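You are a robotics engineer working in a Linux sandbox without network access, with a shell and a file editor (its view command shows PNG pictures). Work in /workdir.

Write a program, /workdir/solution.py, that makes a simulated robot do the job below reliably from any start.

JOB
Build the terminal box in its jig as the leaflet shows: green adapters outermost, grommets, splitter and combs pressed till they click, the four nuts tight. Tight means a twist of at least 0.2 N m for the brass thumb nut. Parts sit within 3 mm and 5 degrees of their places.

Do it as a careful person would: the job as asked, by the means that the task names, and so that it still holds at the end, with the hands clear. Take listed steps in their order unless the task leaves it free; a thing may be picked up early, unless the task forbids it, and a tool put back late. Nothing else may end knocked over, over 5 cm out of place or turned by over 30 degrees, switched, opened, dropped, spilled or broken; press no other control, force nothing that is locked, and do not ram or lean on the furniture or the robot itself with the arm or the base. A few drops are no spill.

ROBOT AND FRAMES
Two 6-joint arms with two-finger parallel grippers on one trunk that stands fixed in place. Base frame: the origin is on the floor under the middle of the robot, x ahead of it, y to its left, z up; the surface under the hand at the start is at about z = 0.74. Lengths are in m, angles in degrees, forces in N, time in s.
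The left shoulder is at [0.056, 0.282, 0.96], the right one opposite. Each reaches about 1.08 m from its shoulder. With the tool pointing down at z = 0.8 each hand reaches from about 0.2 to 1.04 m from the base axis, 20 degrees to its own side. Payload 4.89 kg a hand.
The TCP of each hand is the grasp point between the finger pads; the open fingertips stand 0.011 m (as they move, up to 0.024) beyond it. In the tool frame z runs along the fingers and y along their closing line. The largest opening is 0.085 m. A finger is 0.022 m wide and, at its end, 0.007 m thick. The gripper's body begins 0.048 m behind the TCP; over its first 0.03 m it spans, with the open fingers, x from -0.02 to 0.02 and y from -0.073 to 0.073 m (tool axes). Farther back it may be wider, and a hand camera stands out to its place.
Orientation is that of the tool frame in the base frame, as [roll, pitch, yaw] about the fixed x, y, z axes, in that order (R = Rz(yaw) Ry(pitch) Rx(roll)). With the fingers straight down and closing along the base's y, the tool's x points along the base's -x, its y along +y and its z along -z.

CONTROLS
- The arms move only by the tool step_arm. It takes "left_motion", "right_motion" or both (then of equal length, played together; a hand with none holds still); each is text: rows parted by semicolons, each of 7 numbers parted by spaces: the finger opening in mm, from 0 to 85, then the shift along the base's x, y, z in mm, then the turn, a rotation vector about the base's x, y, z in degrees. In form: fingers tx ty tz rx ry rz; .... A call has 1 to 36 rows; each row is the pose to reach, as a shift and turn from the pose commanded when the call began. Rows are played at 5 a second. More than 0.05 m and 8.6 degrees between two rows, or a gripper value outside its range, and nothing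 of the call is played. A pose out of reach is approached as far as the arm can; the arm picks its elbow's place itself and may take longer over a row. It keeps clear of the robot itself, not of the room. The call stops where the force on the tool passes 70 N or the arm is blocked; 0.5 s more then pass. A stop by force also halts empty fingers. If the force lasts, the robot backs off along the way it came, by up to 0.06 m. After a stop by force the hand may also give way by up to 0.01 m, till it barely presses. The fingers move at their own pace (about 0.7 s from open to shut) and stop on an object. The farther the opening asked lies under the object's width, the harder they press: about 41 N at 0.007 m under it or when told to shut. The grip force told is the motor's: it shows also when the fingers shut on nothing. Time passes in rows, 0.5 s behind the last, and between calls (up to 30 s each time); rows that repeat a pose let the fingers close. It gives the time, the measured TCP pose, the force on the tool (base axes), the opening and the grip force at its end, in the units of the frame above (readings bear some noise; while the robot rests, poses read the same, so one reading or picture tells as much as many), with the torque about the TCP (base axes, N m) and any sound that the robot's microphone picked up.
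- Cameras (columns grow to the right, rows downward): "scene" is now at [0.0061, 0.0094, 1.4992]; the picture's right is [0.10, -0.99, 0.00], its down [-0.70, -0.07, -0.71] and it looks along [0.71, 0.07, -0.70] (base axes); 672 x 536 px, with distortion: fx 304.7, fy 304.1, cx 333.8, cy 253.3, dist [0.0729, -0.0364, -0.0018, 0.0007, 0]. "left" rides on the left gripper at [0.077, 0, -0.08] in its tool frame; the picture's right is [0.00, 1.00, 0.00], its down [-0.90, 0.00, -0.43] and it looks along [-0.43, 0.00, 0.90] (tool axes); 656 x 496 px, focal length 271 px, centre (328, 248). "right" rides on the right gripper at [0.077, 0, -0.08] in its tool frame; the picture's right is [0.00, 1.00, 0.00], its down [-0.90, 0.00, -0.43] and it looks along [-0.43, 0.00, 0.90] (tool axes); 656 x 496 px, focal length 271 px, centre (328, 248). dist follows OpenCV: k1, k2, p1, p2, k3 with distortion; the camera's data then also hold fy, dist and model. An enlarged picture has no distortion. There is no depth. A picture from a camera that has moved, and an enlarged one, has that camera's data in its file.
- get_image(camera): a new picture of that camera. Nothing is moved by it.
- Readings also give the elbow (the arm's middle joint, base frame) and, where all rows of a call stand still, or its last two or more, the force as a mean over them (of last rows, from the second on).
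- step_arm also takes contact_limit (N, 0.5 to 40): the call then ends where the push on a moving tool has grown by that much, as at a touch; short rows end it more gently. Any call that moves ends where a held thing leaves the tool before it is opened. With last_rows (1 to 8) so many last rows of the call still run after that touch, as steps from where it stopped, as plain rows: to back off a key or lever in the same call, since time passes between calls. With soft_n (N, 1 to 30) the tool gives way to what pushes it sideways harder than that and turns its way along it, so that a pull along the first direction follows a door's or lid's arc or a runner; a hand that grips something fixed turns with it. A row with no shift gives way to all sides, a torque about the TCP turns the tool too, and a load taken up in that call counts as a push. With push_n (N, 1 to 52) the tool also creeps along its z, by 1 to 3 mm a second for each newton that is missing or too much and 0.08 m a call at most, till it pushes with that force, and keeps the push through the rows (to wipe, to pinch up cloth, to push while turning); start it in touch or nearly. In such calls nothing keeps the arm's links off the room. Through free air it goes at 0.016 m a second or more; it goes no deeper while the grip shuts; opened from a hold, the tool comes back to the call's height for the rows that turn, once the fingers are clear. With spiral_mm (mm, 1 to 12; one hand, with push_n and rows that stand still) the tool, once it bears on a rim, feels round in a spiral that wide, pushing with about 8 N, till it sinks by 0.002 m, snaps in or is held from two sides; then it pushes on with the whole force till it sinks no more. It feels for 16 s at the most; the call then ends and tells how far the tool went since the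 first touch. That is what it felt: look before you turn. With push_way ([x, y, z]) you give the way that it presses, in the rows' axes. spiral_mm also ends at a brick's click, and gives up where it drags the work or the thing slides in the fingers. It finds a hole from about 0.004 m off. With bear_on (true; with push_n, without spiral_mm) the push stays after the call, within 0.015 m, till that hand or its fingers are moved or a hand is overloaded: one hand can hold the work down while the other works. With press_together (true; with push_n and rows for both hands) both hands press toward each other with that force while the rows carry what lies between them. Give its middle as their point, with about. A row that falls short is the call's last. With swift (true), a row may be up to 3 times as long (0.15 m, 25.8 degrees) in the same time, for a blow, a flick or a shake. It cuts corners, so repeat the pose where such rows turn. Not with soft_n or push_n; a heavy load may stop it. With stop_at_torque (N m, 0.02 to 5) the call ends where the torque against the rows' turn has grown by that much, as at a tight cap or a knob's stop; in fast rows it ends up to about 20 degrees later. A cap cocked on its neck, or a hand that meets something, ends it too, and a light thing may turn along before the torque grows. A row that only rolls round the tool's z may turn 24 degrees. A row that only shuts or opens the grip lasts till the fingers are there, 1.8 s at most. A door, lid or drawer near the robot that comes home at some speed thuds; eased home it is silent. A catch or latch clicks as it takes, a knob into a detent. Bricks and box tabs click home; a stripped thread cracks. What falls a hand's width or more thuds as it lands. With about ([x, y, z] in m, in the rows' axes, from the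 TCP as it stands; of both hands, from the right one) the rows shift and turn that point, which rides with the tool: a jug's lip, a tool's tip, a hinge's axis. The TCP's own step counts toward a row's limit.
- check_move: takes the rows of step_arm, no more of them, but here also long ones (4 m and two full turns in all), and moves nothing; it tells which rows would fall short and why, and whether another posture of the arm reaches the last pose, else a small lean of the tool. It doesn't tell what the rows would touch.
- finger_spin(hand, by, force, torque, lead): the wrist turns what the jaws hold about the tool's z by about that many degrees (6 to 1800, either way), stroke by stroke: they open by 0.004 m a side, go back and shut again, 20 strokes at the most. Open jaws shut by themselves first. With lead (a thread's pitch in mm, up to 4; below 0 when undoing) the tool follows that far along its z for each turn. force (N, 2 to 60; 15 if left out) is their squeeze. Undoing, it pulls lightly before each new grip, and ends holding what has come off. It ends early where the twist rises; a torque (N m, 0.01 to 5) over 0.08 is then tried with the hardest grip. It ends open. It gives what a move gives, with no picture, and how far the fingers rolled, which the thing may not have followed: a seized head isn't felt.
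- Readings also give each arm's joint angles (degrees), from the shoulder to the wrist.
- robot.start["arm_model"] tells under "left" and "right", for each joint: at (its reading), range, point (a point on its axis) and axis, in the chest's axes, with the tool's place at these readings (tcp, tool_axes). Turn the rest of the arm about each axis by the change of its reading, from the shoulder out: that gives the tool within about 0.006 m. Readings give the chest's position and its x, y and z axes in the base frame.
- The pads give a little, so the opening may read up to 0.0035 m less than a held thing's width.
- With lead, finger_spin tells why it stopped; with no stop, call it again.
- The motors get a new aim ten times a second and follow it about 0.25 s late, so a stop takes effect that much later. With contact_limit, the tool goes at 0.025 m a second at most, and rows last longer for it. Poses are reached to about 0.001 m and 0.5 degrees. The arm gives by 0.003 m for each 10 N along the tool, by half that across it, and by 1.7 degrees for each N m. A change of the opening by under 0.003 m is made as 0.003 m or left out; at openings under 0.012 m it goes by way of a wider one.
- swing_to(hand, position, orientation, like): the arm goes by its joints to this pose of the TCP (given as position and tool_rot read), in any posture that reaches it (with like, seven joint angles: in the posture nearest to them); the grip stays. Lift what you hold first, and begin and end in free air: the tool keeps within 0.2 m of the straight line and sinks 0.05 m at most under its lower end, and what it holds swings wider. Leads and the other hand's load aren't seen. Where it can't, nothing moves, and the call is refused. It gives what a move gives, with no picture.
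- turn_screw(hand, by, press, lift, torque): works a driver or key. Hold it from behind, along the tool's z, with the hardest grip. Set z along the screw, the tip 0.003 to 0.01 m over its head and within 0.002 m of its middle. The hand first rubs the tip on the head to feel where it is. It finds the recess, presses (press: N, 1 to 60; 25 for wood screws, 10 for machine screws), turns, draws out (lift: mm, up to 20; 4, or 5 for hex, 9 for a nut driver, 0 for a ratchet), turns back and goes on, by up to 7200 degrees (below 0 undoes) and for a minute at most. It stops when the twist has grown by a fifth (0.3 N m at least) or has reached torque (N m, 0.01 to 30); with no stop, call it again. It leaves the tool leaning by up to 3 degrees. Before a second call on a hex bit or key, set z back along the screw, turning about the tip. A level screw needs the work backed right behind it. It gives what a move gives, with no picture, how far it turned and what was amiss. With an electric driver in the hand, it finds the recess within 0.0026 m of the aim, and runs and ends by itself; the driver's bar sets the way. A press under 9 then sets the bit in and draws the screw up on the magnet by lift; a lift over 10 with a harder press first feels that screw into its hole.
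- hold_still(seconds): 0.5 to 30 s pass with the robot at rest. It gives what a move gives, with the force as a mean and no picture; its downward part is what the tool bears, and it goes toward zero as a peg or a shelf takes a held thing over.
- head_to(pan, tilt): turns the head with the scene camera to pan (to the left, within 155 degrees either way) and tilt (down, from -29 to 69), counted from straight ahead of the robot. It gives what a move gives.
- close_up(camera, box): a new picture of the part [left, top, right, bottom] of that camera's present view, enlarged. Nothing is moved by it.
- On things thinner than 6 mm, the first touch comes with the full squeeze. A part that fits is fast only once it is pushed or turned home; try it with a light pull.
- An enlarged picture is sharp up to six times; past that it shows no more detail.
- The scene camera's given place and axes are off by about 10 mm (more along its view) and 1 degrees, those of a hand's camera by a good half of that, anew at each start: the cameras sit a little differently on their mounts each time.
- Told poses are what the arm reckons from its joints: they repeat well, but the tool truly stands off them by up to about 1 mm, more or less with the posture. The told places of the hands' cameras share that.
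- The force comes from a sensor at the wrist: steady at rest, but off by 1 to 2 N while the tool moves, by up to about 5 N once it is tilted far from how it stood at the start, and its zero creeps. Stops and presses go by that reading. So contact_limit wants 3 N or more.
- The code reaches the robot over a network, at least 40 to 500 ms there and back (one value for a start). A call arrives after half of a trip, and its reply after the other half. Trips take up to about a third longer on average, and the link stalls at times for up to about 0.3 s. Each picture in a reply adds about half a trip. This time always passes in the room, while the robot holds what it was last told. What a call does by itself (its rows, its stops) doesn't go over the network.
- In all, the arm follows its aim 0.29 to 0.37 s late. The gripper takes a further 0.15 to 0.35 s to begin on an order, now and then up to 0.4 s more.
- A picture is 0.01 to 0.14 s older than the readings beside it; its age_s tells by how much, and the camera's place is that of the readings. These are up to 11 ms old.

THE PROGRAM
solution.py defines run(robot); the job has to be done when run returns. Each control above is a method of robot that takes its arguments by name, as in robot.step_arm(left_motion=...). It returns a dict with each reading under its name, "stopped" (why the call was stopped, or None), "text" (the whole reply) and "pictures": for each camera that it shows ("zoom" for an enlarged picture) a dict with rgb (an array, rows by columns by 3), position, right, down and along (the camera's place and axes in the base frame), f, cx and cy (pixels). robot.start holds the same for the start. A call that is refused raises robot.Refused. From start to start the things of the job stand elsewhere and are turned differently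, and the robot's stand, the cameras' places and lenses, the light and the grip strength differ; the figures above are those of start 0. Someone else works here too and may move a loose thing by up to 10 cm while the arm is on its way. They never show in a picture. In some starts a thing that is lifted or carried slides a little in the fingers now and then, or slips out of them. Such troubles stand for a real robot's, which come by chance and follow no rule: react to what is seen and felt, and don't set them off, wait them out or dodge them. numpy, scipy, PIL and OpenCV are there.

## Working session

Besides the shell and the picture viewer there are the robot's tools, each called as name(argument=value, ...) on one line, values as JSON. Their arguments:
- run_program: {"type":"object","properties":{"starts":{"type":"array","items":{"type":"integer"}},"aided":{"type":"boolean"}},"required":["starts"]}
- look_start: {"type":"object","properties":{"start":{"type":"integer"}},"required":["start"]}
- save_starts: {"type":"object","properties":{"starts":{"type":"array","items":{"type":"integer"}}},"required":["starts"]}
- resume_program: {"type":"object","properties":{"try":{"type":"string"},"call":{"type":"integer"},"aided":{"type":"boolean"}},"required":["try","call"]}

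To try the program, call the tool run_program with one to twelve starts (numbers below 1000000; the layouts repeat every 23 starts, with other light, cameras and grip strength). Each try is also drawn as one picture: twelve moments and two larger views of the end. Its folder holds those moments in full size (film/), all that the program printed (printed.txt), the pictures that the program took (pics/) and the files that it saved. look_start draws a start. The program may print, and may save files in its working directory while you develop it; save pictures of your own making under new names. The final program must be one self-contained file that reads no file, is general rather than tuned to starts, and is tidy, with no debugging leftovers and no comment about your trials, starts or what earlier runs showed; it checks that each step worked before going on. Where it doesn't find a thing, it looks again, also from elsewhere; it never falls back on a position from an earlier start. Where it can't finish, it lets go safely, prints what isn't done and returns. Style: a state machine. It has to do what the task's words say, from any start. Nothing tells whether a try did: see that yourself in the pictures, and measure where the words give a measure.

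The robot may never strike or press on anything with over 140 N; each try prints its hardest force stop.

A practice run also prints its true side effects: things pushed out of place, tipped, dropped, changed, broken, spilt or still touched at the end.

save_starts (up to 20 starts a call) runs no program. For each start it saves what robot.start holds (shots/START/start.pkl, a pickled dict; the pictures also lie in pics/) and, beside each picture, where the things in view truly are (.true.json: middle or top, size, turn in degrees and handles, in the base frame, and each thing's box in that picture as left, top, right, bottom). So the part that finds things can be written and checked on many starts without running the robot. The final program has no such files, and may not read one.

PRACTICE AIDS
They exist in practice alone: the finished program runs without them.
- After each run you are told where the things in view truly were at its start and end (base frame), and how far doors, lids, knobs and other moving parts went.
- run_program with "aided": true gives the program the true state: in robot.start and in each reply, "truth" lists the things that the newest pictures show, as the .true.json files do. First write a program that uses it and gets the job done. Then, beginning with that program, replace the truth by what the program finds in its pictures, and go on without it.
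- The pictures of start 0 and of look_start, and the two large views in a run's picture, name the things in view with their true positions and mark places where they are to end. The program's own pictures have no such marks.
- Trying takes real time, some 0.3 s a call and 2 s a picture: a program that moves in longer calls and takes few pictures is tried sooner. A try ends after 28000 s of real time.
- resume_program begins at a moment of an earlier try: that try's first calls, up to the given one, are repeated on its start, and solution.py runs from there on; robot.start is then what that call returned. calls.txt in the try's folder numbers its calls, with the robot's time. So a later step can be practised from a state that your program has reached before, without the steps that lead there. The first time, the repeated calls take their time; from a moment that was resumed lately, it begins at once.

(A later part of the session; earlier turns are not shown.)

```bash
cd /workdir && cat src/17_kinds.py src/20_vision.py src/25_finding.py
```

```text
def resting(shape, turns):
    """The pose in which a shape, turned so, lies on the ground with its middle over the origin."""
    pose = functools.reduce(np.matmul, [turn(*one) for one in turns], np.eye(4))
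    x, y, _ = carry(pose, shape.middle)
    return shift(-x, -y, -lowest(shape, pose)) @ pose


# Where an upright part can be gripped: the fingertips' middle, the heading of the closing line, and the width.
Pinch = namedtuple("Pinch", "x y z heading width")


class Kind:
    """A sort of part. Its rests are the ways it can lie; the first so many are usual, the others follow a fall."""

    def __init__(self, name, shape, tints, pinches, rests=([],), usual=1, round_=False, reversible=False, labelled=False):
        self.name, self.shape, self.tints, self.pinches = name, shape, tints, [Pinch(*one) for one in pinches]
        self.rests, self.usual = [resting(shape, turns) for turns in rests], usual
        self.round, self.reversible, self.labelled = round_, reversible, labelled
        self.yaws = range(0, 360, 30) if round_ else (0,) if labelled else (0, 180)


class Thing:
    def __init__(self, kind, pose, score=1.0):
        self.kind, self.pose, self.score = kind, pose, score

    @property
    def middle(self):
        return carry(self.pose, self.kind.shape.middle)

    @property
    def upright(self):
        return tilt(self.pose) < 20


ADAPTER_PINCHES = [(0, 0, 8, 0, 27.4), (0, 0, 3, 90, 18)]
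CASSETTE_PINCHES = [(0, 0, 3, 90, 56)] + [(x, 0, 4.5, 90, 56) for x in (23, -23)] + [(x, 0, 2, 90, 56) for x in (38, -38)]
GASKET_PINCHES = [(x, y, z, 90 * (abs(y) > 60), 6) for z in (1.5, 4.6) for sx, sy in ((1, 1), (-1, -1))
                  for x, y in ((0, 66 * sy), (101 * sx, 28), (101 * sx, -28), (60, 66 * sy), (-60, 66 * sy))]
KINDS = {kind.name: kind for kind in [
    Kind("grommet", GROMMET, dict(dark=1, pale=0.4), [(0, 0, 6, 0, 17.6), (0, 0, 3, 90, 28)], [[("y", 90)], [], [("x", 90)]], reversible=True),
    Kind("green adapter", ADAPTER, dict(green=1, dark=0.4, pale=0.2), ADAPTER_PINCHES, reversible=True),
    Kind("blue adapter", ADAPTER, dict(blue=1, dark=0.4), ADAPTER_PINCHES, reversible=True),
    Kind("capsule", CAPSULE, dict(orange=1, red=0.6, yellow=0.7, pale=0.3), [(0, 0, 24, 0, 18)], round_=True, reversible=True),
    Kind("splitter", SPLITTER, dict(pale=1, dark=0.6), [(0, 0, 9, 0, 60), (0, 0, 3, 90, 12)], [[("x", -90)], []], labelled=True),
    Kind("white cassette", CASSETTE, dict(pale=1, dark=0.1), CASSETTE_PINCHES),
    Kind("yellow cassette", CASSETTE, dict(yellow=1, pale=0.2), CASSETTE_PINCHES),
    Kind("comb", COMB, dict(pale=1, dark=0.45), [(0, 0, 3.8, 90, 22), (0, 0, 3.8, 0, 40), (0, 0, 1.5, 90, 22), (0, 0, 1.5, 0, 40)]),
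    Kind("lid", LID, dict(red=1, pale=0.2), [(x, 0, 1.5, 90, 56) for x in (0, 20, -20, 38, -38)]),
    Kind("gasket", GASKET, dict(red=1, orange=1, pale=0.6, dark=0.2), GASKET_PINCHES),
    Kind("cover", COVER, dict(pale=1, dark=0.1), [(0, 0, 10, 90, 14)]),
    Kind("nut", NUT, dict(yellow=1, pale=0.85, dark=0.15), [(0, 0, 4, 0, 24.6)], round_=True),
]}

# The leaflet's steps: the part, its seat in the housing, the height at which it first meets the housing, and what follows.
Step = namedtuple("Step", "kind seat entry finish")
STEPS = [Step(KINDS[name], shift(x * MM, y * MM, z * MM), entry * MM, finish) for name, x, y, z, entry, finish in [
    ("grommet", -99.5, -28, 18, 46, "press"), ("grommet", -99.5, 28, 18, 46, "press"),
    ("green adapter", 66, -45, 14, 30, None), ("blue adapter", 66, -15, 14, 30, None),
    ("blue adapter", 66, 15, 14, 30, None), ("green adapter", 66, 45, 14, 30, None),
    ("capsule", 26, 39, 4, 21, None), ("splitter", -30, 38, 20, 27, "press"),
    ("white cassette", -12, -13, 10, 48, None), ("comb", -12, -13, 12, 16, "press"),
    ("yellow cassette", -12, -13, 22, 48, None), ("comb", -12, -13, 24, 28, "press"),
    ("lid", -12, -13, 34, 48, None), ("gasket", 0, 0, 42, 47, None), ("cover", 0, 0, 50, 67, None),
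    *[("nut", x, y, 58, 67, "tighten") for x, y in STUDS]]]
# ---------------------------------------------------------------------------------------------------------------------
# Fitting models to the edges in pictures
# ---------------------------------------------------------------------------------------------------------------------

class Picture:
    """A picture with its lens, and the pose and opening of the hand that took it."""

    def __init__(self, data, tool, opening):
        self.rgb, self.tool, self.opening = data["rgb"], tool, opening
        self.focal, self.centre = data["f"], np.array([data["cx"], data["cy"]]) - 0.5
        self.size = np.array(self.rgb.shape[1::-1])
        self.smooth = cv2.GaussianBlur(np.sqrt(self.rgb.astype(np.float32) + 4) * 16, (0, 0), 0.8)

    def pixels(self, points):
        """Where points given in the camera's frame appear."""
        return points[..., :2] / np.maximum(points[..., 2:], 1e-3) * self.focal + self.centre

    def rays(self, pixels):
        return np.c_[(np.asarray(pixels, float) - self.centre) / self.focal, np.ones(len(pixels))]

    def shows(self, pixels, border=3):
        return np.all((pixels > border) & (pixels < self.size - 1 - border), axis=-1)

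    def steps(self, pixels, normals, reach):
        """The strength of the colour step at half-pixel offsets along each normal."""
        offsets = np.arange(-2 * reach - 1, 2 * reach + 2) / 2
        profile = 0.0
        for aside in (-1.5, 0.0, 1.5):
            middle = pixels + aside * normals[:, ::-1] * [1, -1]
            spots = (middle[:, None] + offsets[:, None] * normals[:, None]).astype(np.float32)
            profile = profile + cv2.remap(self.smooth, spots, None, cv2.INTER_CUBIC, borderMode=cv2.BORDER_REPLICATE) / 3
        return offsets[1:-1], np.linalg.norm(profile[:, 2:] - profile[:, :-2], axis=2) / math.sqrt(3)


class Sight:
    """One shape in one picture. pose(x) is its pose in the camera's frame; screens are (shape, pose) that may hide it."""

    def __init__(self, picture, shape, pose, screens=()):
        self.picture, self.shape, self.pose, self.screens = picture, shape, pose, screens

    def choose(self, x):
        pose = self.pose(x)
        chosen = self.shape.facing(inverse(pose)[:3, 3])
        seen = carry(pose, self.shape.points[chosen])
        keep = self.picture.shows(self.picture.pixels(seen)) & (seen[:, 2] > 0.02)
        for screen, screen_pose in self.screens:
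            back = inverse(screen_pose)
            keep[keep] = ~screen.hides(back[:3, 3], carry(back, seen[keep]))
        self.chosen = chosen[keep]

    def project(self, x):
        return self.picture.pixels(carry(self.pose(x), self.shape.points[self.chosen]))

    def measure(self, x, reach_mm):
        """Per edge point: pixel, normal, offset to the likeliest edge in pixels, its clarity, and pixels per mm."""
        pose, picture = self.pose(x), self.picture
        seen = carry(pose, self.shape.points[self.chosen])
        pixels = picture.pixels(seen)
        along = picture.pixels(seen + self.shape.tangents[self.chosen] @ pose[:3, :3].T * MM) - pixels
        scale = picture.focal * MM / seen[:, 2]
        length = np.linalg.norm(along, axis=1) + 1e-9
        normals = along[:, ::-1] * [1, -1] / length[:, None]
        reach = np.maximum(reach_mm * scale, 1.5)
        offsets, strength = picture.steps(pixels, normals, int(np.clip(1.5 * np.median(reach), 3, 60)))
        before, here, after = strength[:, :-2], strength[:, 1:-1], strength[:, 2:]
        clarity = here ** 2 / (here ** 2 + 4.0 ** 2)
        score = ((here > before) & (here >= after)) * clarity * here ** 0.5
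        best = np.argmax(score * np.exp(-(offsets[1:-1] / reach[:, None]) ** 2), axis=1)
        rows = np.arange(len(best))
        before, here, after = before[rows, best], here[rows, best], after[rows, best]
        offset = offsets[1:-1][best] + 0.25 * np.clip((after - before) / (2 * here - before - after + 1e-6), -1, 1)
        weight = self.shape.share[self.chosen] * np.minimum(1.0, length / scale)
        return pixels, normals, offset, clarity[rows, best] * (score[rows, best] > 0), weight, scale


Fit = namedtuple("Fit", "x support seen doubt")


def fit(sights, spread, reaches=(4, 2, 1, 0.5), start=None):
    """Finds the numbers x, each expected within its spread of zero, that lay the shapes' edges on the pictures' edges.

    support is the share of the visible edges that were found, seen their length in mm, doubt the error of each number.
    """
    spread = np.asarray(spread, float)
    free = np.flatnonzero(spread > 0)
    x = np.zeros(len(spread)) if start is None else np.array(start, float)
    prior = np.diag(spread[free] ** -2.0)
    normal, found, total = prior, 0.0, 0.0
    for reach in reaches:
        for sight in sights:
            sight.choose(x)
        for _ in range(3):
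            normal, pull, found, total = prior.copy(), -prior @ x[free], 0.0, 0.0
            for sight in sights:
                if not len(sight.chosen):
                    continue
                pixels, normals, offset, clarity, weight, scale = sight.measure(x, reach)
                slopes = np.array([((sight.project(x + 0.01 * np.eye(len(x))[k]) - pixels) * normals).sum(1) / 0.01
                                   for k in free]).T
                weight = weight * sight.shape.spacing / MM
                noise = np.hypot(0.5, 0.2 * scale)
                trust = weight * clarity / noise ** 2 / 4 / (1 + (offset / np.maximum(0.4 * reach * scale, 0.5)) ** 2)
                normal += slopes.T @ (slopes * trust[:, None])
                pull += slopes.T @ (trust * offset)
                found += weight @ (clarity * (np.abs(offset) < np.maximum(0.45 * scale, 0.9)))
                total += weight.sum()
            x[free] += np.linalg.solve(normal, pull)
    doubt = np.zeros(len(x))
    doubt[free] = np.sqrt(np.diag(np.linalg.inv(normal)))
    return Fit(x, found / max(total, 1e-9), total, doubt)


# ---------------------------------------------------------------------------------------------------------------------
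# Finding things by their tint and outline
# ---------------------------------------------------------------------------------------------------------------------

TINTS = ["table", "pale", "dark", "blue", "green", "yellow", "orange", "red"]
TABLE_CHROMA = np.array([-0.22, 0.19])


def colour_of(rgb):
    """Red against green, blue against green, and brightness, all as logarithms."""
    logs = np.log(np.asarray(rgb, np.float32) + 12)
    return np.stack([logs[..., 0] - logs[..., 1], logs[..., 2] - logs[..., 1], logs.mean(-1)], -1)


def table_colour(picture):
    colours = colour_of(picture.rgb[:picture.size[1] * 3 // 5]).reshape(-1, 3)
    return np.median(colours[(colours[:, 1] - colours[:, 0] > 0.25) & (colours[:, 1] > 0.06)], axis=0)


def tint_map(picture, table):
    """For each pixel, the number of its tint. The table's colour serves as the white balance."""
    colours = colour_of(cv2.GaussianBlur(picture.rgb, (0, 0), 0.7)) - table
    chroma, light = colours[..., :2] + TABLE_CHROMA, colours[..., 2]
    strength = np.linalg.norm(chroma, axis=-1) / np.linalg.norm(TABLE_CHROMA)
    hue = np.degrees(np.arctan2(chroma[..., 1], chroma[..., 0]))
    bluish, greyish = (hue > 70) & (hue < 170), strength < 0.55
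    rules = {"dark": (light < -0.45) & greyish | (light < -0.9) & (strength < 1.3), "pale": greyish,
             "blue": bluish & (strength > 1.55), "table": bluish, "green": np.abs(hue) > 125, "yellow": hue < -57, "orange": hue < -22}
    return np.select(list(rules.values()), [TINTS.index(name) for name in rules], TINTS.index("red"))


def silhouette(picture, shape, pose, window=None, scale=1.0):
    """The pixels that a shape covers, within a window (left, top, width, height) of the picture shrunk by scale."""
    left, top, width, height = window or (0, 0, *picture.size)
    mask = np.zeros((round(height * scale), round(width * scale)), np.uint8)
    for solid in shape.solids:
        seen = carry(pose, solid)
        if seen[:, 2].max() > 0.02:
            pixels = (picture.pixels(np.maximum(seen, [-9, -9, 0.01])) - (left, top) + 0.5) * scale - 0.5
            cv2.fillConvexPoly(mask, cv2.convexHull(np.round(pixels * 8).astype(np.int32)), 1, shift=3)
    return mask > 0


def grown(mask, pixels):
    disc = cv2.getStructuringElement(cv2.MORPH_ELLIPSE, (2 * abs(round(pixels)) + 1,) * 2)
    return (cv2.dilate if pixels > 0 else cv2.erode)(mask.astype(np.uint8), disc) > 0


def middle_of(mask):
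    return np.argwhere(mask).mean(0)[::-1]


def on_plane(picture, camera, pixels, height):
    """The points at this height that show at these pixels."""
    rays = picture.rays(pixels) @ camera[:3, :3].T
    return camera[:3, 3] + rays * ((height - camera[2, 3]) / np.minimum(rays[:, 2:], -0.05))


class Patch:
    """A connected piece of a picture that isn't table, cut out with some margin and shrunk to a handy size."""

    def __init__(self, picture, camera, mask, hidden):
        left, top, width, height = cv2.boundingRect(mask.astype(np.uint8))
        pad = max(width, height) // 2 + 3
        self.picture, self.camera, self.back = picture, camera, inverse(camera)
        self.window = (left - pad, top - pad, width + 2 * pad, height + 2 * pad)
        self.scale = min(2.0, 130 / max(self.window[2:]))
        self.mask, self.open = self.cut(mask), self.cut(~hidden)
        self.pixel, self.whole = middle_of(mask), (grown(mask, 2) & hidden).sum() < 0.15 * (grown(mask, 2) & ~mask).sum()

    def cut(self, mask):
        left, top, width, height = self.window
        edge = (self.scale - 1) / 2
        warp = np.array([[self.scale, 0, edge - left * self.scale], [0, self.scale, edge - top * self.scale]])
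        return cv2.warpAffine(mask.astype(np.float32), warp, (round(width * self.scale), round(height * self.scale))) > 0.5

    def drawn(self, shape, pose):
        """How well the shape at this pose covers the patch, and the pixels where it would show."""
        whole = silhouette(self.picture, shape, self.back @ pose, self.window, self.scale)
        shown = whole & self.open
        overlap = (shown & self.mask).sum() / max((shown | self.mask).sum(), 1)
        return overlap * (shown.sum() / max(whole.sum(), 1)) ** 0.35, shown

    def match(self, shape, rest, yaw, floor):
        """The overlap and the pose of the shape, lying so, when its middle is put on the patch's."""
        height = floor + carry(rest, shape.corners)[:, 2].max() / 2
        aim = self.pixel
        for _ in range(3):
            x, y, _ = on_plane(self.picture, self.camera, [aim], height)[0]
            pose = shift(x, y, floor) @ turn("z", yaw) @ rest
            overlap, shown = self.drawn(shape, pose)
            if not shown.any() or not self.mask.any():
                break
            aim = aim + (middle_of(self.mask) - middle_of(shown)) / self.scale
        return overlap, pose

    def best_match(self, shape, rest, floor, yaws):
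        best, pose = max((self.match(shape, rest, yaw, floor) for yaw in yaws), key=lambda one: one[0])
        for size in (4, 4, 2, 2, 1):
            for axis, sign in itertools.product((0, 1, 5) if len(yaws) > 1 else (0, 1), BOTH):
                place = shift(*(pose @ inverse(rest))[:3, 3])
                other = place @ nudge(np.eye(6)[axis] * sign * size) @ inverse(place) @ pose
                overlap = self.drawn(shape, other)[0]
                if overlap > best:
                    best, pose = overlap, other
        return best, pose


class Overview:
    """A picture sorted into table, patches on it, and what lies beyond it or behind the screens."""

    def __init__(self, picture, camera, table, screens):
        self.picture, self.camera, self.tints = picture, camera, tint_map(picture, table)
        self.per_mm = picture.focal * MM / (camera[2, 3] - TABLE)
        _, labels, stats, _ = cv2.connectedComponentsWithStats(grown(self.tints == 0, -2).astype(np.uint8))
        large = np.flatnonzero(stats[1:, 4] > 0.15 * stats[1:, 4].max(initial=0)) + 1
        beyond = np.ones(self.tints.shape, np.uint8)
        self.rim = np.zeros((0, 2))
        if len(large):
            self.rim = cv2.convexHull(cv2.findNonZero(np.isin(labels, large).astype(np.uint8)))[:, 0]
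            cv2.fillConvexPoly(beyond, self.rim, 0)
        self.hidden = beyond > 0
        self.hidden[[0, -1]] = self.hidden[:, [0, -1]] = True
        for shape, pose in screens:
            self.hidden |= grown(silhouette(picture, shape, pose), 1 + 2 * self.per_mm)

    def patches(self, narrowest=0.0):
        """Each patch, without its pieces that are narrower than so many mm, and the share of each tint in it."""
        mask = grown(grown((self.tints > 0) & ~self.hidden, 1 + self.per_mm / 2), -1 - self.per_mm / 2) & ~self.hidden
        if narrowest:
            mask &= grown(grown(mask, -narrowest * self.per_mm / 2), (narrowest / 2 + 15) * self.per_mm)
        count, labels, stats, _ = cv2.connectedComponentsWithStats(mask.astype(np.uint8))
        for label in range(1, count):
            if stats[label, 4] > 60 * self.per_mm ** 2:
                piece = labels == label
                core = grown(piece, -1) if grown(piece, -1).sum() > 0.3 * piece.sum() else piece
                shares = np.bincount(self.tints[core], minlength=len(TINTS))[1:]
                yield Patch(self.picture, self.camera, piece, self.hidden), dict(zip(TINTS[1:], shares / max(shares.sum(), 1)))

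    def things(self, kinds, any_rest):
        """The best reading of each patch as a part of one of these kinds, and whether the patch shows whole."""
        for patch, shares in self.patches():
            readings = []
            for kind in kinds:
                tinted = sum(min(shares[name], most) for name, most in kind.tints.items())
                for rest in kind.rests if any_rest else kind.rests[:kind.usual]:
                    if tinted > 0.4 and patch.match(kind.shape, rest, 0, TABLE)[0] > (0.2 if kind.shape.radius < 0.1 else 0.0):
                        yaws = [0] if kind.round and abs(rest[2, 2]) > 0.9 else range(0, 180, 12)
                        overlap, pose = patch.best_match(kind.shape, rest, TABLE, yaws)
                        readings.append(Thing(kind, pose, overlap * tinted * (1.0 if rest is kind.rests[0] else 0.97)))
            if readings:
                yield max(readings, key=lambda thing: thing.score), patch.whole

    def is_gone(self, thing):
        """Whether bare table shows where the thing should be."""
        covered = silhouette(self.picture, thing.kind.shape, inverse(self.camera) @ thing.pose)
        shown = covered & ~self.hidden
        return shown.sum() > max(0.5 * covered.sum(), 20) and (self.tints[shown] == 0).mean() > 0.8
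```

```bash
cd /workdir && cat src/30_arm.py src/40_bench.py
```

```text
# ---------------------------------------------------------------------------------------------------------------------
# The arms
# ---------------------------------------------------------------------------------------------------------------------

DOWN = np.diag([-1.0, 1.0, -1.0, 1.0])
MOUNT = shift(0.077, 0, -0.08) @ turn("y", -25.5) @ turn("z", 90)
CARRY_HEIGHT = 0.085
FULL_STRETCH = 0.814
Posture = namedtuple("Posture", "stretch roll joints")


class Mishap(Exception):
    """A step didn't go as it should."""


class Dropped(Mishap):
    """The held part has left the fingers."""


def tool_pose(position, yaw=0.0, lean=(0.0, 0.0)):
    """The tool pointing down, turned by yaw and then tipped by a level rotation vector, both in degrees."""
    return shift(*position) @ nudge([0, 0, 0, *lean, 0]) @ turn("z", yaw) @ DOWN


def yaw_and_lean(pose):
    axis = np.cross(-UP, pose[:3, 2])
    lean = unit(axis[:2]) * tilt(pose @ DOWN)
    return heading(nudge([0, 0, 0, *-lean, 0]) @ pose @ DOWN), lean


def raised(pose, height):
    return shift(0, 0, height) @ pose


class Link:
    """Passes calls on to the robot, and keeps its newest readings and what it has heard."""

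    def __init__(self, robot):
        self.robot, self.readings, self.heard = robot, robot.start, ""

    def call(self, control, **arguments):
        try:
            reply = getattr(self.robot, control)(**arguments)
        except self.robot.Refused as refusal:
            raise Mishap(f"{control} was refused: {refusal}") from refusal
        if "left_position" in reply:
            self.readings = reply
            self.heard += reply["text"]
        return reply


class Arm:
    def __init__(self, link, side):
        self.link, self.side = link, side
        self.outward = 1 if side == "left" else -1
        self.shoulder = np.array([0.06, 0.42 * self.outward, 0.96])
        self.home = tool_pose([0.55, 0.5 * self.outward, 1.05])
        self.mount, self.lens, self.table_colour, self.asked = MOUNT, None, None, 85.0

    def reading(self, name):
        return self.link.readings[f"{self.side}_{name}"]

    @property
    def tool(self):
        pose = shift(*self.reading("position"))
        pose[:3, :3] = Rotation.from_euler("xyz", self.reading("tool_rot"), degrees=True).as_matrix()
        return pose

    @property
    def opening(self):
        return self.reading("opening") / MM

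    def posture(self, pose):
        """How far the elbow is stretched and the wrist rolled at this pose, and where the wrist's joints are."""
        (xx, yx, zx, px), (xy, yy, zy, py), (xz, yz, zz, pz) = pose[:3].tolist()
        wrist = np.array([px - 0.242 * zx, py - 0.242 * zy, pz - 0.242 * zz])
        x, y = wrist[0] - self.shoulder[0], wrist[1] - self.shoulder[1]
        angle = math.atan2(y, x) + self.outward * math.asin(min(1.0, 0.134 / math.hypot(x, y)))
        c, s = math.cos(angle), math.sin(angle)
        ahead = np.array([-zz * c, -zz * s, zx * c + zy * s]) / math.hypot(zz, zx * c + zy * s)
        bend = wrist - 0.1 * ahead
        forearm = bend + 0.134 * self.outward * np.array([-s, c, 0.0])
        roll = math.degrees(math.atan2(ahead @ (yx, yy, yz), -ahead @ (xx, xy, xz)))
        return Posture(math.dist(forearm, self.shoulder), roll, (wrist, bend, forearm))

    def reaches(self, pose):
        posture = self.posture(pose)
        return 0.3 < posture.stretch < FULL_STRETCH - 0.002 and abs(posture.roll) < 168

    def eased(self, pose):
        """The pose, leaning outward by as much as the arm needs to reach it."""
        x, y = unit((pose[:3, 3] - self.shoulder)[:2])
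        for _ in range(60):
            if self.posture(pose).stretch > FULL_STRETCH:
                pose = about(pose[:3, 3], nudge([0, 0, 0, 0.2 * y, -0.2 * x, 0])) @ pose
        return pose

    def play(self, poses, **options):
        """Plays the poses as rows. They count from the measured pose, which takes out the arm's standing error."""
        start = self.tool
        rows = []
        for pose in poses:
            rotation = Rotation.from_matrix(pose[:3, :3] @ start[:3, :3].T).as_rotvec(degrees=True)
            rows.append(" ".join(f"{value:.3f}" for value in (self.asked, *(pose[:3, 3] - start[:3, 3]) / MM, *rotation)))
        return self.link.call("step_arm", **{f"{self.side}_motion": "; ".join(rows)}, **options)

    def line(self, start, end, stride):
        """Poses from start to end, at most a stride apart, along which the wrist rolls within its range."""
        (yaw0, lean0), (yaw1, lean1) = yaw_and_lean(start), yaw_and_lean(end)
        rolled = self.posture(start).roll - self.posture(end).roll
        swing = rolled + wrap(yaw1 - yaw0 - rolled)
        way = end[:3, 3] - start[:3, 3]
        count = math.ceil(max(np.linalg.norm(way) / stride, (abs(swing) + np.linalg.norm(lean1 - lean0)) / 7.0, 0.1))
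        return [tool_pose(start[:3, 3] + way * k / count, yaw0 + swing * k / count, lean0 + (lean1 - lean0) * k / count)
                for k in range(1, count + 1)]

    def move(self, *stations, stride=0.035):
        """Goes through free air by way of the stations, and checks that it has come to the last."""
        poses = []
        for station in stations:
            poses += self.line(poses[-1] if poses else self.tool, station, stride)
        poses = [self.eased(pose) for pose in poses + poses[-1:]]
        for first in range(0, len(poses), 36):
            self.play_freely(poses[first:first + 36])
        for allowed in (1.0, 3.0):
            error = difference(self.tool, poses[-1])
            if np.linalg.norm(error[:3]) < allowed and np.linalg.norm(error[3:]) < allowed / 2:
                return
            self.play_freely(self.line(self.tool, poses[-1], stride) + poses[-1:])
        if np.linalg.norm(difference(self.tool, poses[-1])[:3]) > 3:
            raise Mishap(f"the {self.side} arm fell short")

    def play_freely(self, poses):
        stopped = self.play(poses)["stopped"]
        if stopped:
            raise Mishap(f"the {self.side} arm was stopped: {stopped}")

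    def fingers(self, opening):
        self.asked = float(np.clip(opening, 0, 85))
        self.play([self.tool] * 2)

    def travel(self, goal, load=None):
        """Rises clear of everything on the table, goes over to above the goal, and comes down to it."""
        def clear(pose):
            bottom = min(lowest(hand_shape(round(self.asked)), pose), lowest(load[0], pose @ load[1]) if load else 9.0)
            return raised(pose, max(0.0, TABLE + CARRY_HEIGHT - bottom))
        self.move(*[clear(pose) for pose in [self.tool] + self.line(clear(self.tool), clear(goal), 0.035)], goal)

    def viewpoint(self, point, distance, roll=0.0):
        """A pose from which the camera looks down on the point, leaning out only as far as the arm needs to."""
        away = unit((point - self.shoulder)[:2])
        for lean in range(0, 55, 5):
            pose = tool_pose([0, 0, 0], math.degrees(math.atan2(away[1], away[0])) - roll, (lean * away[1], -lean * away[0]))
            pose[:3, 3] = point - carry(pose, MOUNT[:3, 3] + distance * unit(np.array([-0.25, 0, 1])))
            if self.reaches(pose):
                return pose
        return None

    def look(self, point=None, radius=None):
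        """A picture; with a point and a radius, an enlarged one of the ball around that point."""
        if point is None:
            self.lens = Picture(self.link.call("get_image", camera=self.side)["pictures"][self.side], self.tool, self.opening)
            return self.lens
        seen, size = carry(inverse(self.tool @ self.mount), point), self.lens.size
        half = size * np.clip(self.lens.focal * radius * np.linalg.norm(seen) / seen[2] ** 2 / size[1], 1 / 12, 1 / 2)
        middle = np.clip(self.lens.pixels(seen), half, size - half)
        box = [round(value) for value in (*middle - half, *middle + half)]
        return Picture(self.link.call("close_up", camera=self.side, box=box)["pictures"]["zoom"], self.tool, self.opening)


# ---------------------------------------------------------------------------------------------------------------------
# What is known of the table, and the choice of grips and places
# ---------------------------------------------------------------------------------------------------------------------

# An arm takes a thing with the tool at grip, in the thing's frame, and brings it to goal: its seat, if final.
Plan = namedtuple("Plan", "arm thing grip width opening goal final")
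LEAFLET = Shape([block(-600, 600, 245, 300, 0, 400)], spacing=200)
RELEASE = 3.5


def gripping(tip, angle, lean, width):
    """The tool's pose with its fingertips at tip, closing along the heading angle and leaning about that line."""
    return shift(*tip) @ turn("z", angle - 90) @ turn("y", lean) @ DOWN @ shift(0, 0, -fingertip(width) * MM)


def corner_drop(lean):
    """How far the corner of a leaning pad hangs under the middle of its tip."""
    return (6.5 * math.sin(math.radians(abs(lean))) + 4.5 * (1 - math.cos(math.radians(lean)))) * MM


def level_axes(thing):
    """The thing's level axes, each with its heading and the thing's size along it in mm."""
    size = (thing.kind.shape.high - thing.kind.shape.low) / MM
    return [(axis, math.degrees(math.atan2(axis[1], axis[0])), width)
            for axis, width in zip(thing.pose[:3, :3].T, size) if abs(axis[2]) < 0.5 and width < 70]


class Bench:
    def __init__(self):
        self.housing, self.top, self.loose, self.built = None, np.zeros((0, 2)), [], []

    def fixtures(self):
        if self.housing is None:
            return []
        return [(HOUSING, self.housing), (JIG, self.housing)] + [(shape, self.housing @ seat) for shape, seat in self.built]

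    def obstacles(self, but=None):
        loose = [(thing.kind.shape, thing.pose) for thing in self.loose if thing is not but]
        return self.fixtures() + loose + [(LEAFLET, self.housing)]

    def screens(self, arm, picture, others=()):
        """What may hide things in a picture, as shapes with their poses in the camera's frame."""
        back = inverse(picture.tool @ arm.mount)
        hand = (finger_shape(round(picture.opening)), inverse(arm.mount))
        return [hand] + [(shape, back @ pose) for shape, pose in [*self.fixtures(), *others]]

    def notice(self, arm, picture, kinds, any_rest=False):
        """Brings the list of loose things up to date with a picture."""
        overview = Overview(picture, picture.tool @ arm.mount, arm.table_colour, self.screens(arm, picture))
        rim = on_plane(picture, overview.camera, overview.rim, TABLE)[:, :2]
        self.top = cv2.convexHull(np.vstack([self.top, rim]).astype(np.float32))[:, 0]
        self.loose = [thing for thing in self.loose if not overview.is_gone(thing)]
        for thing, whole in overview.things(kinds, any_rest):
            x, y, _ = carry(inverse(self.housing), thing.middle)
            known = [other for other in self.loose if np.linalg.norm(other.middle - thing.middle) < 0.015
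                     or clearance(thing.kind.shape, thing.pose, [(other.kind.shape, other.pose)]) < 0]
            if thing.score > 0.5 and abs(x) < 0.7 and y < 0.25 and (whole or not known):
                thing.score *= 1.0 if whole else 0.7
                same = [other for other in known if other.kind is thing.kind and tilt(inverse(other.pose) @ thing.pose) < 135]
                if same and thing.kind.labelled and difference(thing.pose, same[0].pose)[3:] @ difference(thing.pose, same[0].pose)[3:] > 90 ** 2:
                    thing.pose = about(thing.middle, turn("z", 180)) @ thing.pose
                self.loose = [other for other in self.loose if other not in known] + [thing]

    def room(self, arm, tool, opening, obstacles):
        """The free gap round the hand at this pose, in mm; negative where the arm can't be there."""
        if not arm.reaches(tool):
            return -1.0
        hand = hand_shape(round(opening))
        wrist = np.array(arm.posture(tool).joints)
        if lowest(hand, tool) < TABLE + 0.001 or wrist[:, 2].min() < TABLE + 0.11:
            return -1.0
        if tilt(tool @ DOWN) > 20 and any(other.gaps(carry(inverse(pose), wrist)).min() < 0.075 for other, pose in obstacles):
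            return -1.0
        return clearance(hand, tool, obstacles, 0.008) / MM

    def approach(self, arm, thing, tool, width, spare=0.0):
        """The opening with which the hand can come down round the thing, or None, and the gap that is left then."""
        for margin, least in ((12, 3.0), (7, 1.2)):
            opening = min(width + spare + margin, 85)
            room = self.room(arm, tool, opening, self.obstacles(thing))
            if room > least:
                return opening, room - 12 + margin
        return None, 0.0

    def seating(self, arms, thing, step):
        """The best plan that takes the thing straight to its seat, or None. The tool leans only to reach a far seat."""
        kind, best = thing.kind, (-math.inf, None)
        goals = [self.housing @ step.seat @ turn("z", angle) for angle in kind.yaws]
        far = not any(arm.reaches(tool_pose(goals[0][:3, 3] + 0.03 * UP)) for arm in arms)
        choices = itertools.product(arms, enumerate(kind.pinches), kind.yaws if kind.round else (0, 180), (0, 1.5, 3, 5) if far else (0,))
        for arm, (rank, pinch), yaw, lean in choices if thing.upright else ():
            grip = gripping(np.array(pinch[:3]) * MM + UP * corner_drop(lean), pinch.heading + yaw, lean, pinch.width)
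            opening, room = self.approach(arm, thing, thing.pose @ grip, pinch.width)
            for goal in goals if opening else ():
                rolls = [abs(arm.posture(pose @ grip).roll) for pose in (thing.pose, goal)]
                merit = min(room, 6) - sum(rolls) / 100 - rank - 3 * lean - 3 * (arm is not arms[0])
                if merit + 3 > best[0]:
                    seat_room = self.room(arm, goal @ grip, pinch.width + RELEASE, self.fixtures())
                    if seat_room > -0.2 and merit + min(seat_room, 3) > best[0]:
                        best = (merit + min(seat_room, 3), Plan(arm, thing, grip, pinch.width, opening, goal, True))
        return best[1]

    def shifting_grips(self, thing):
        """Grips that move the thing as it lies, the plainest first: the tool, the width, and the opening to spare."""
        if thing.upright:
            pinches = [(carry(thing.pose, np.array(pinch[:3]) * MM), heading(thing.pose) + pinch.heading, pinch.width)
                       for pinch in sorted(thing.kind.pinches, key=lambda pinch: pinch.z)]
        else:
            pinches = [(np.r_[thing.middle[:2], TABLE + 0.002], angle, width) for _, angle, width in level_axes(thing)]
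        for skew, lean in itertools.product((0, 10, 20), (0, 10, 20, 30, 40, 50)):
            turns = range(0, 360, 30) if thing.kind.round and thing.upright else (0, 180)
            for (tip, angle, width), yaw, a, b in itertools.product(pinches, turns, {skew, -skew}, {lean, -lean}):
                spare = width * (1 / math.cos(math.radians(a)) - 1) + 22 * math.tan(math.radians(skew))
                tool = gripping(tip + UP * corner_drop(b), angle + yaw + a, b, width)
                yield tool, width, spare, about(tip, turn("z", a)) @ thing.pose, np.eye(4)

    def tipping_grips(self, thing):
        """Grips that lean by half a right angle, so that the thing can be set down a quarter turn nearer to upright."""
        for (axis, angle, width), sign, yaw in itertools.product(level_axes(thing), BOTH, (0, 180)):
            quarter = nudge([0, 0, 0, *(90 * sign * unit(axis * [1, 1, 0]))])
            after = (quarter @ thing.pose)[2, 2]
            if (abs(after) if thing.kind.reversible else after) > thing.pose[2, 2] + 0.5:
                falling = quarter[:3, :3].T @ -UP
                edge = (carry(thing.pose, thing.kind.shape.corners) - thing.middle) @ falling
                inset = corner_drop(45) + 0.0015
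                tip = np.r_[thing.middle[:2], TABLE + inset] + falling * (edge.max() - inset)
                tools = [gripping(tip, angle + yaw, lean, width) for lean in (45, -45)]
                yield max(tools, key=lambda tool: tool[:3, 2] @ falling), width, 0.0, thing.pose, quarter

    def inside(self, points):
        """How far each point lies from the table's edge."""
        return np.array([cv2.pointPolygonTest(self.top, (float(x), float(y)), True) for x, y, *_ in points])

    def spots(self, arm, thing):
        """Free places on the table within the arm's easy reach, from the nearest to the farthest."""
        steps = np.arange(-0.5, 0.51, 0.025)
        grid = level(thing.middle[:2] + np.array(list(itertools.product(steps, steps))), TABLE + 0.003)
        girth = np.sort(thing.kind.shape.high - thing.kind.shape.low)[1] / 2
        grid = grid[np.linalg.norm((grid - arm.shoulder)[:, :2], axis=1) < 0.86 + min(girth, 0.04)]
        grid = grid[self.inside(grid) > girth + 0.03]
        for shape, pose in self.obstacles(thing):
            grid = grid[shape.gaps(carry(inverse(pose), grid)).min(1) > girth + 0.02]
        return grid[np.argsort(np.linalg.norm(grid - thing.middle, axis=1))][:120, :2]

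    def stagings(self, arms, thing, grips):
        """Plans that set the thing down on a free place with one of these grips."""
        kind, others, picks = thing.kind, self.obstacles(thing), []
        for (tool, width, spare, held, quarter), arm in itertools.product(grips, arms):
            opening = self.approach(arm, thing, tool, width, spare)[0] if len(picks) < 8 else None
            if opening:
                lying = quarter @ held
                lying = shift(*-carry(lying, kind.shape.middle)[:2], TABLE - lowest(kind.shape, lying)) @ lying
                picks.append((arm, inverse(held) @ tool, width, opening, held, lying))
        for spot, yaw in itertools.product(self.spots(arms[0], thing) if picks else [], (0, 30, -30, 60, -60, 90, -90, 180)):
            for arm, grip, width, opening, held, lying in picks:
                goal = shift(*spot) @ turn("z", yaw) @ lying
                if (arm.reaches(goal @ grip)
                        and clearance(kind.shape, goal, others) > 0.02 and self.inside(carry(goal, kind.shape.corners[::4])).min() > 0.025
                        and self.room(arm, goal @ grip, opening, others) > 4):
                    yield Plan(arm, Thing(kind, held), grip, width, opening, goal, False)
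                    break

    def staging(self, arms, thing, grips, is_better):
        """The first plan of these that leaves the thing better placed, or None."""
        plans = itertools.islice(self.stagings(arms, thing, grips), 200)
        return next((plan for plan in plans if is_better(self.standing(thing.kind, plan.goal))), None)

    @staticmethod
    def standing(kind, pose):
        """A thing at this pose; one that is the same either way up is taken to be the right way up."""
        flipped = kind.reversible and pose[2, 2] < -0.5
        return Thing(kind, pose @ about(kind.shape.middle, turn("x", 180)) if flipped else pose)

    def plan(self, arms, thing, step):
        """The next move with this thing: to its seat, else tipped upright, else to a better place."""
        everything = self.loose
        self.loose = [other for other in everything if other is not thing]

        def seatable(placed):
            return self.seating(arms, placed, step) is not None

        def tippable(placed):
            return any(self.approach(arm, placed, tool, width)[1] > 5 for tool, width, *_ in self.tipping_grips(placed) for arm in arms[:1])

        try:
            if thing.upright:
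                return self.seating(arms, thing, step) or self.staging(arms, thing, self.shifting_grips(thing), seatable)
            return (self.staging(arms, thing, self.tipping_grips(thing), lambda placed: not placed.upright or seatable(placed))
                    or self.staging(arms, thing, self.shifting_grips(thing), tippable))
        finally:
            self.loose = everything
```

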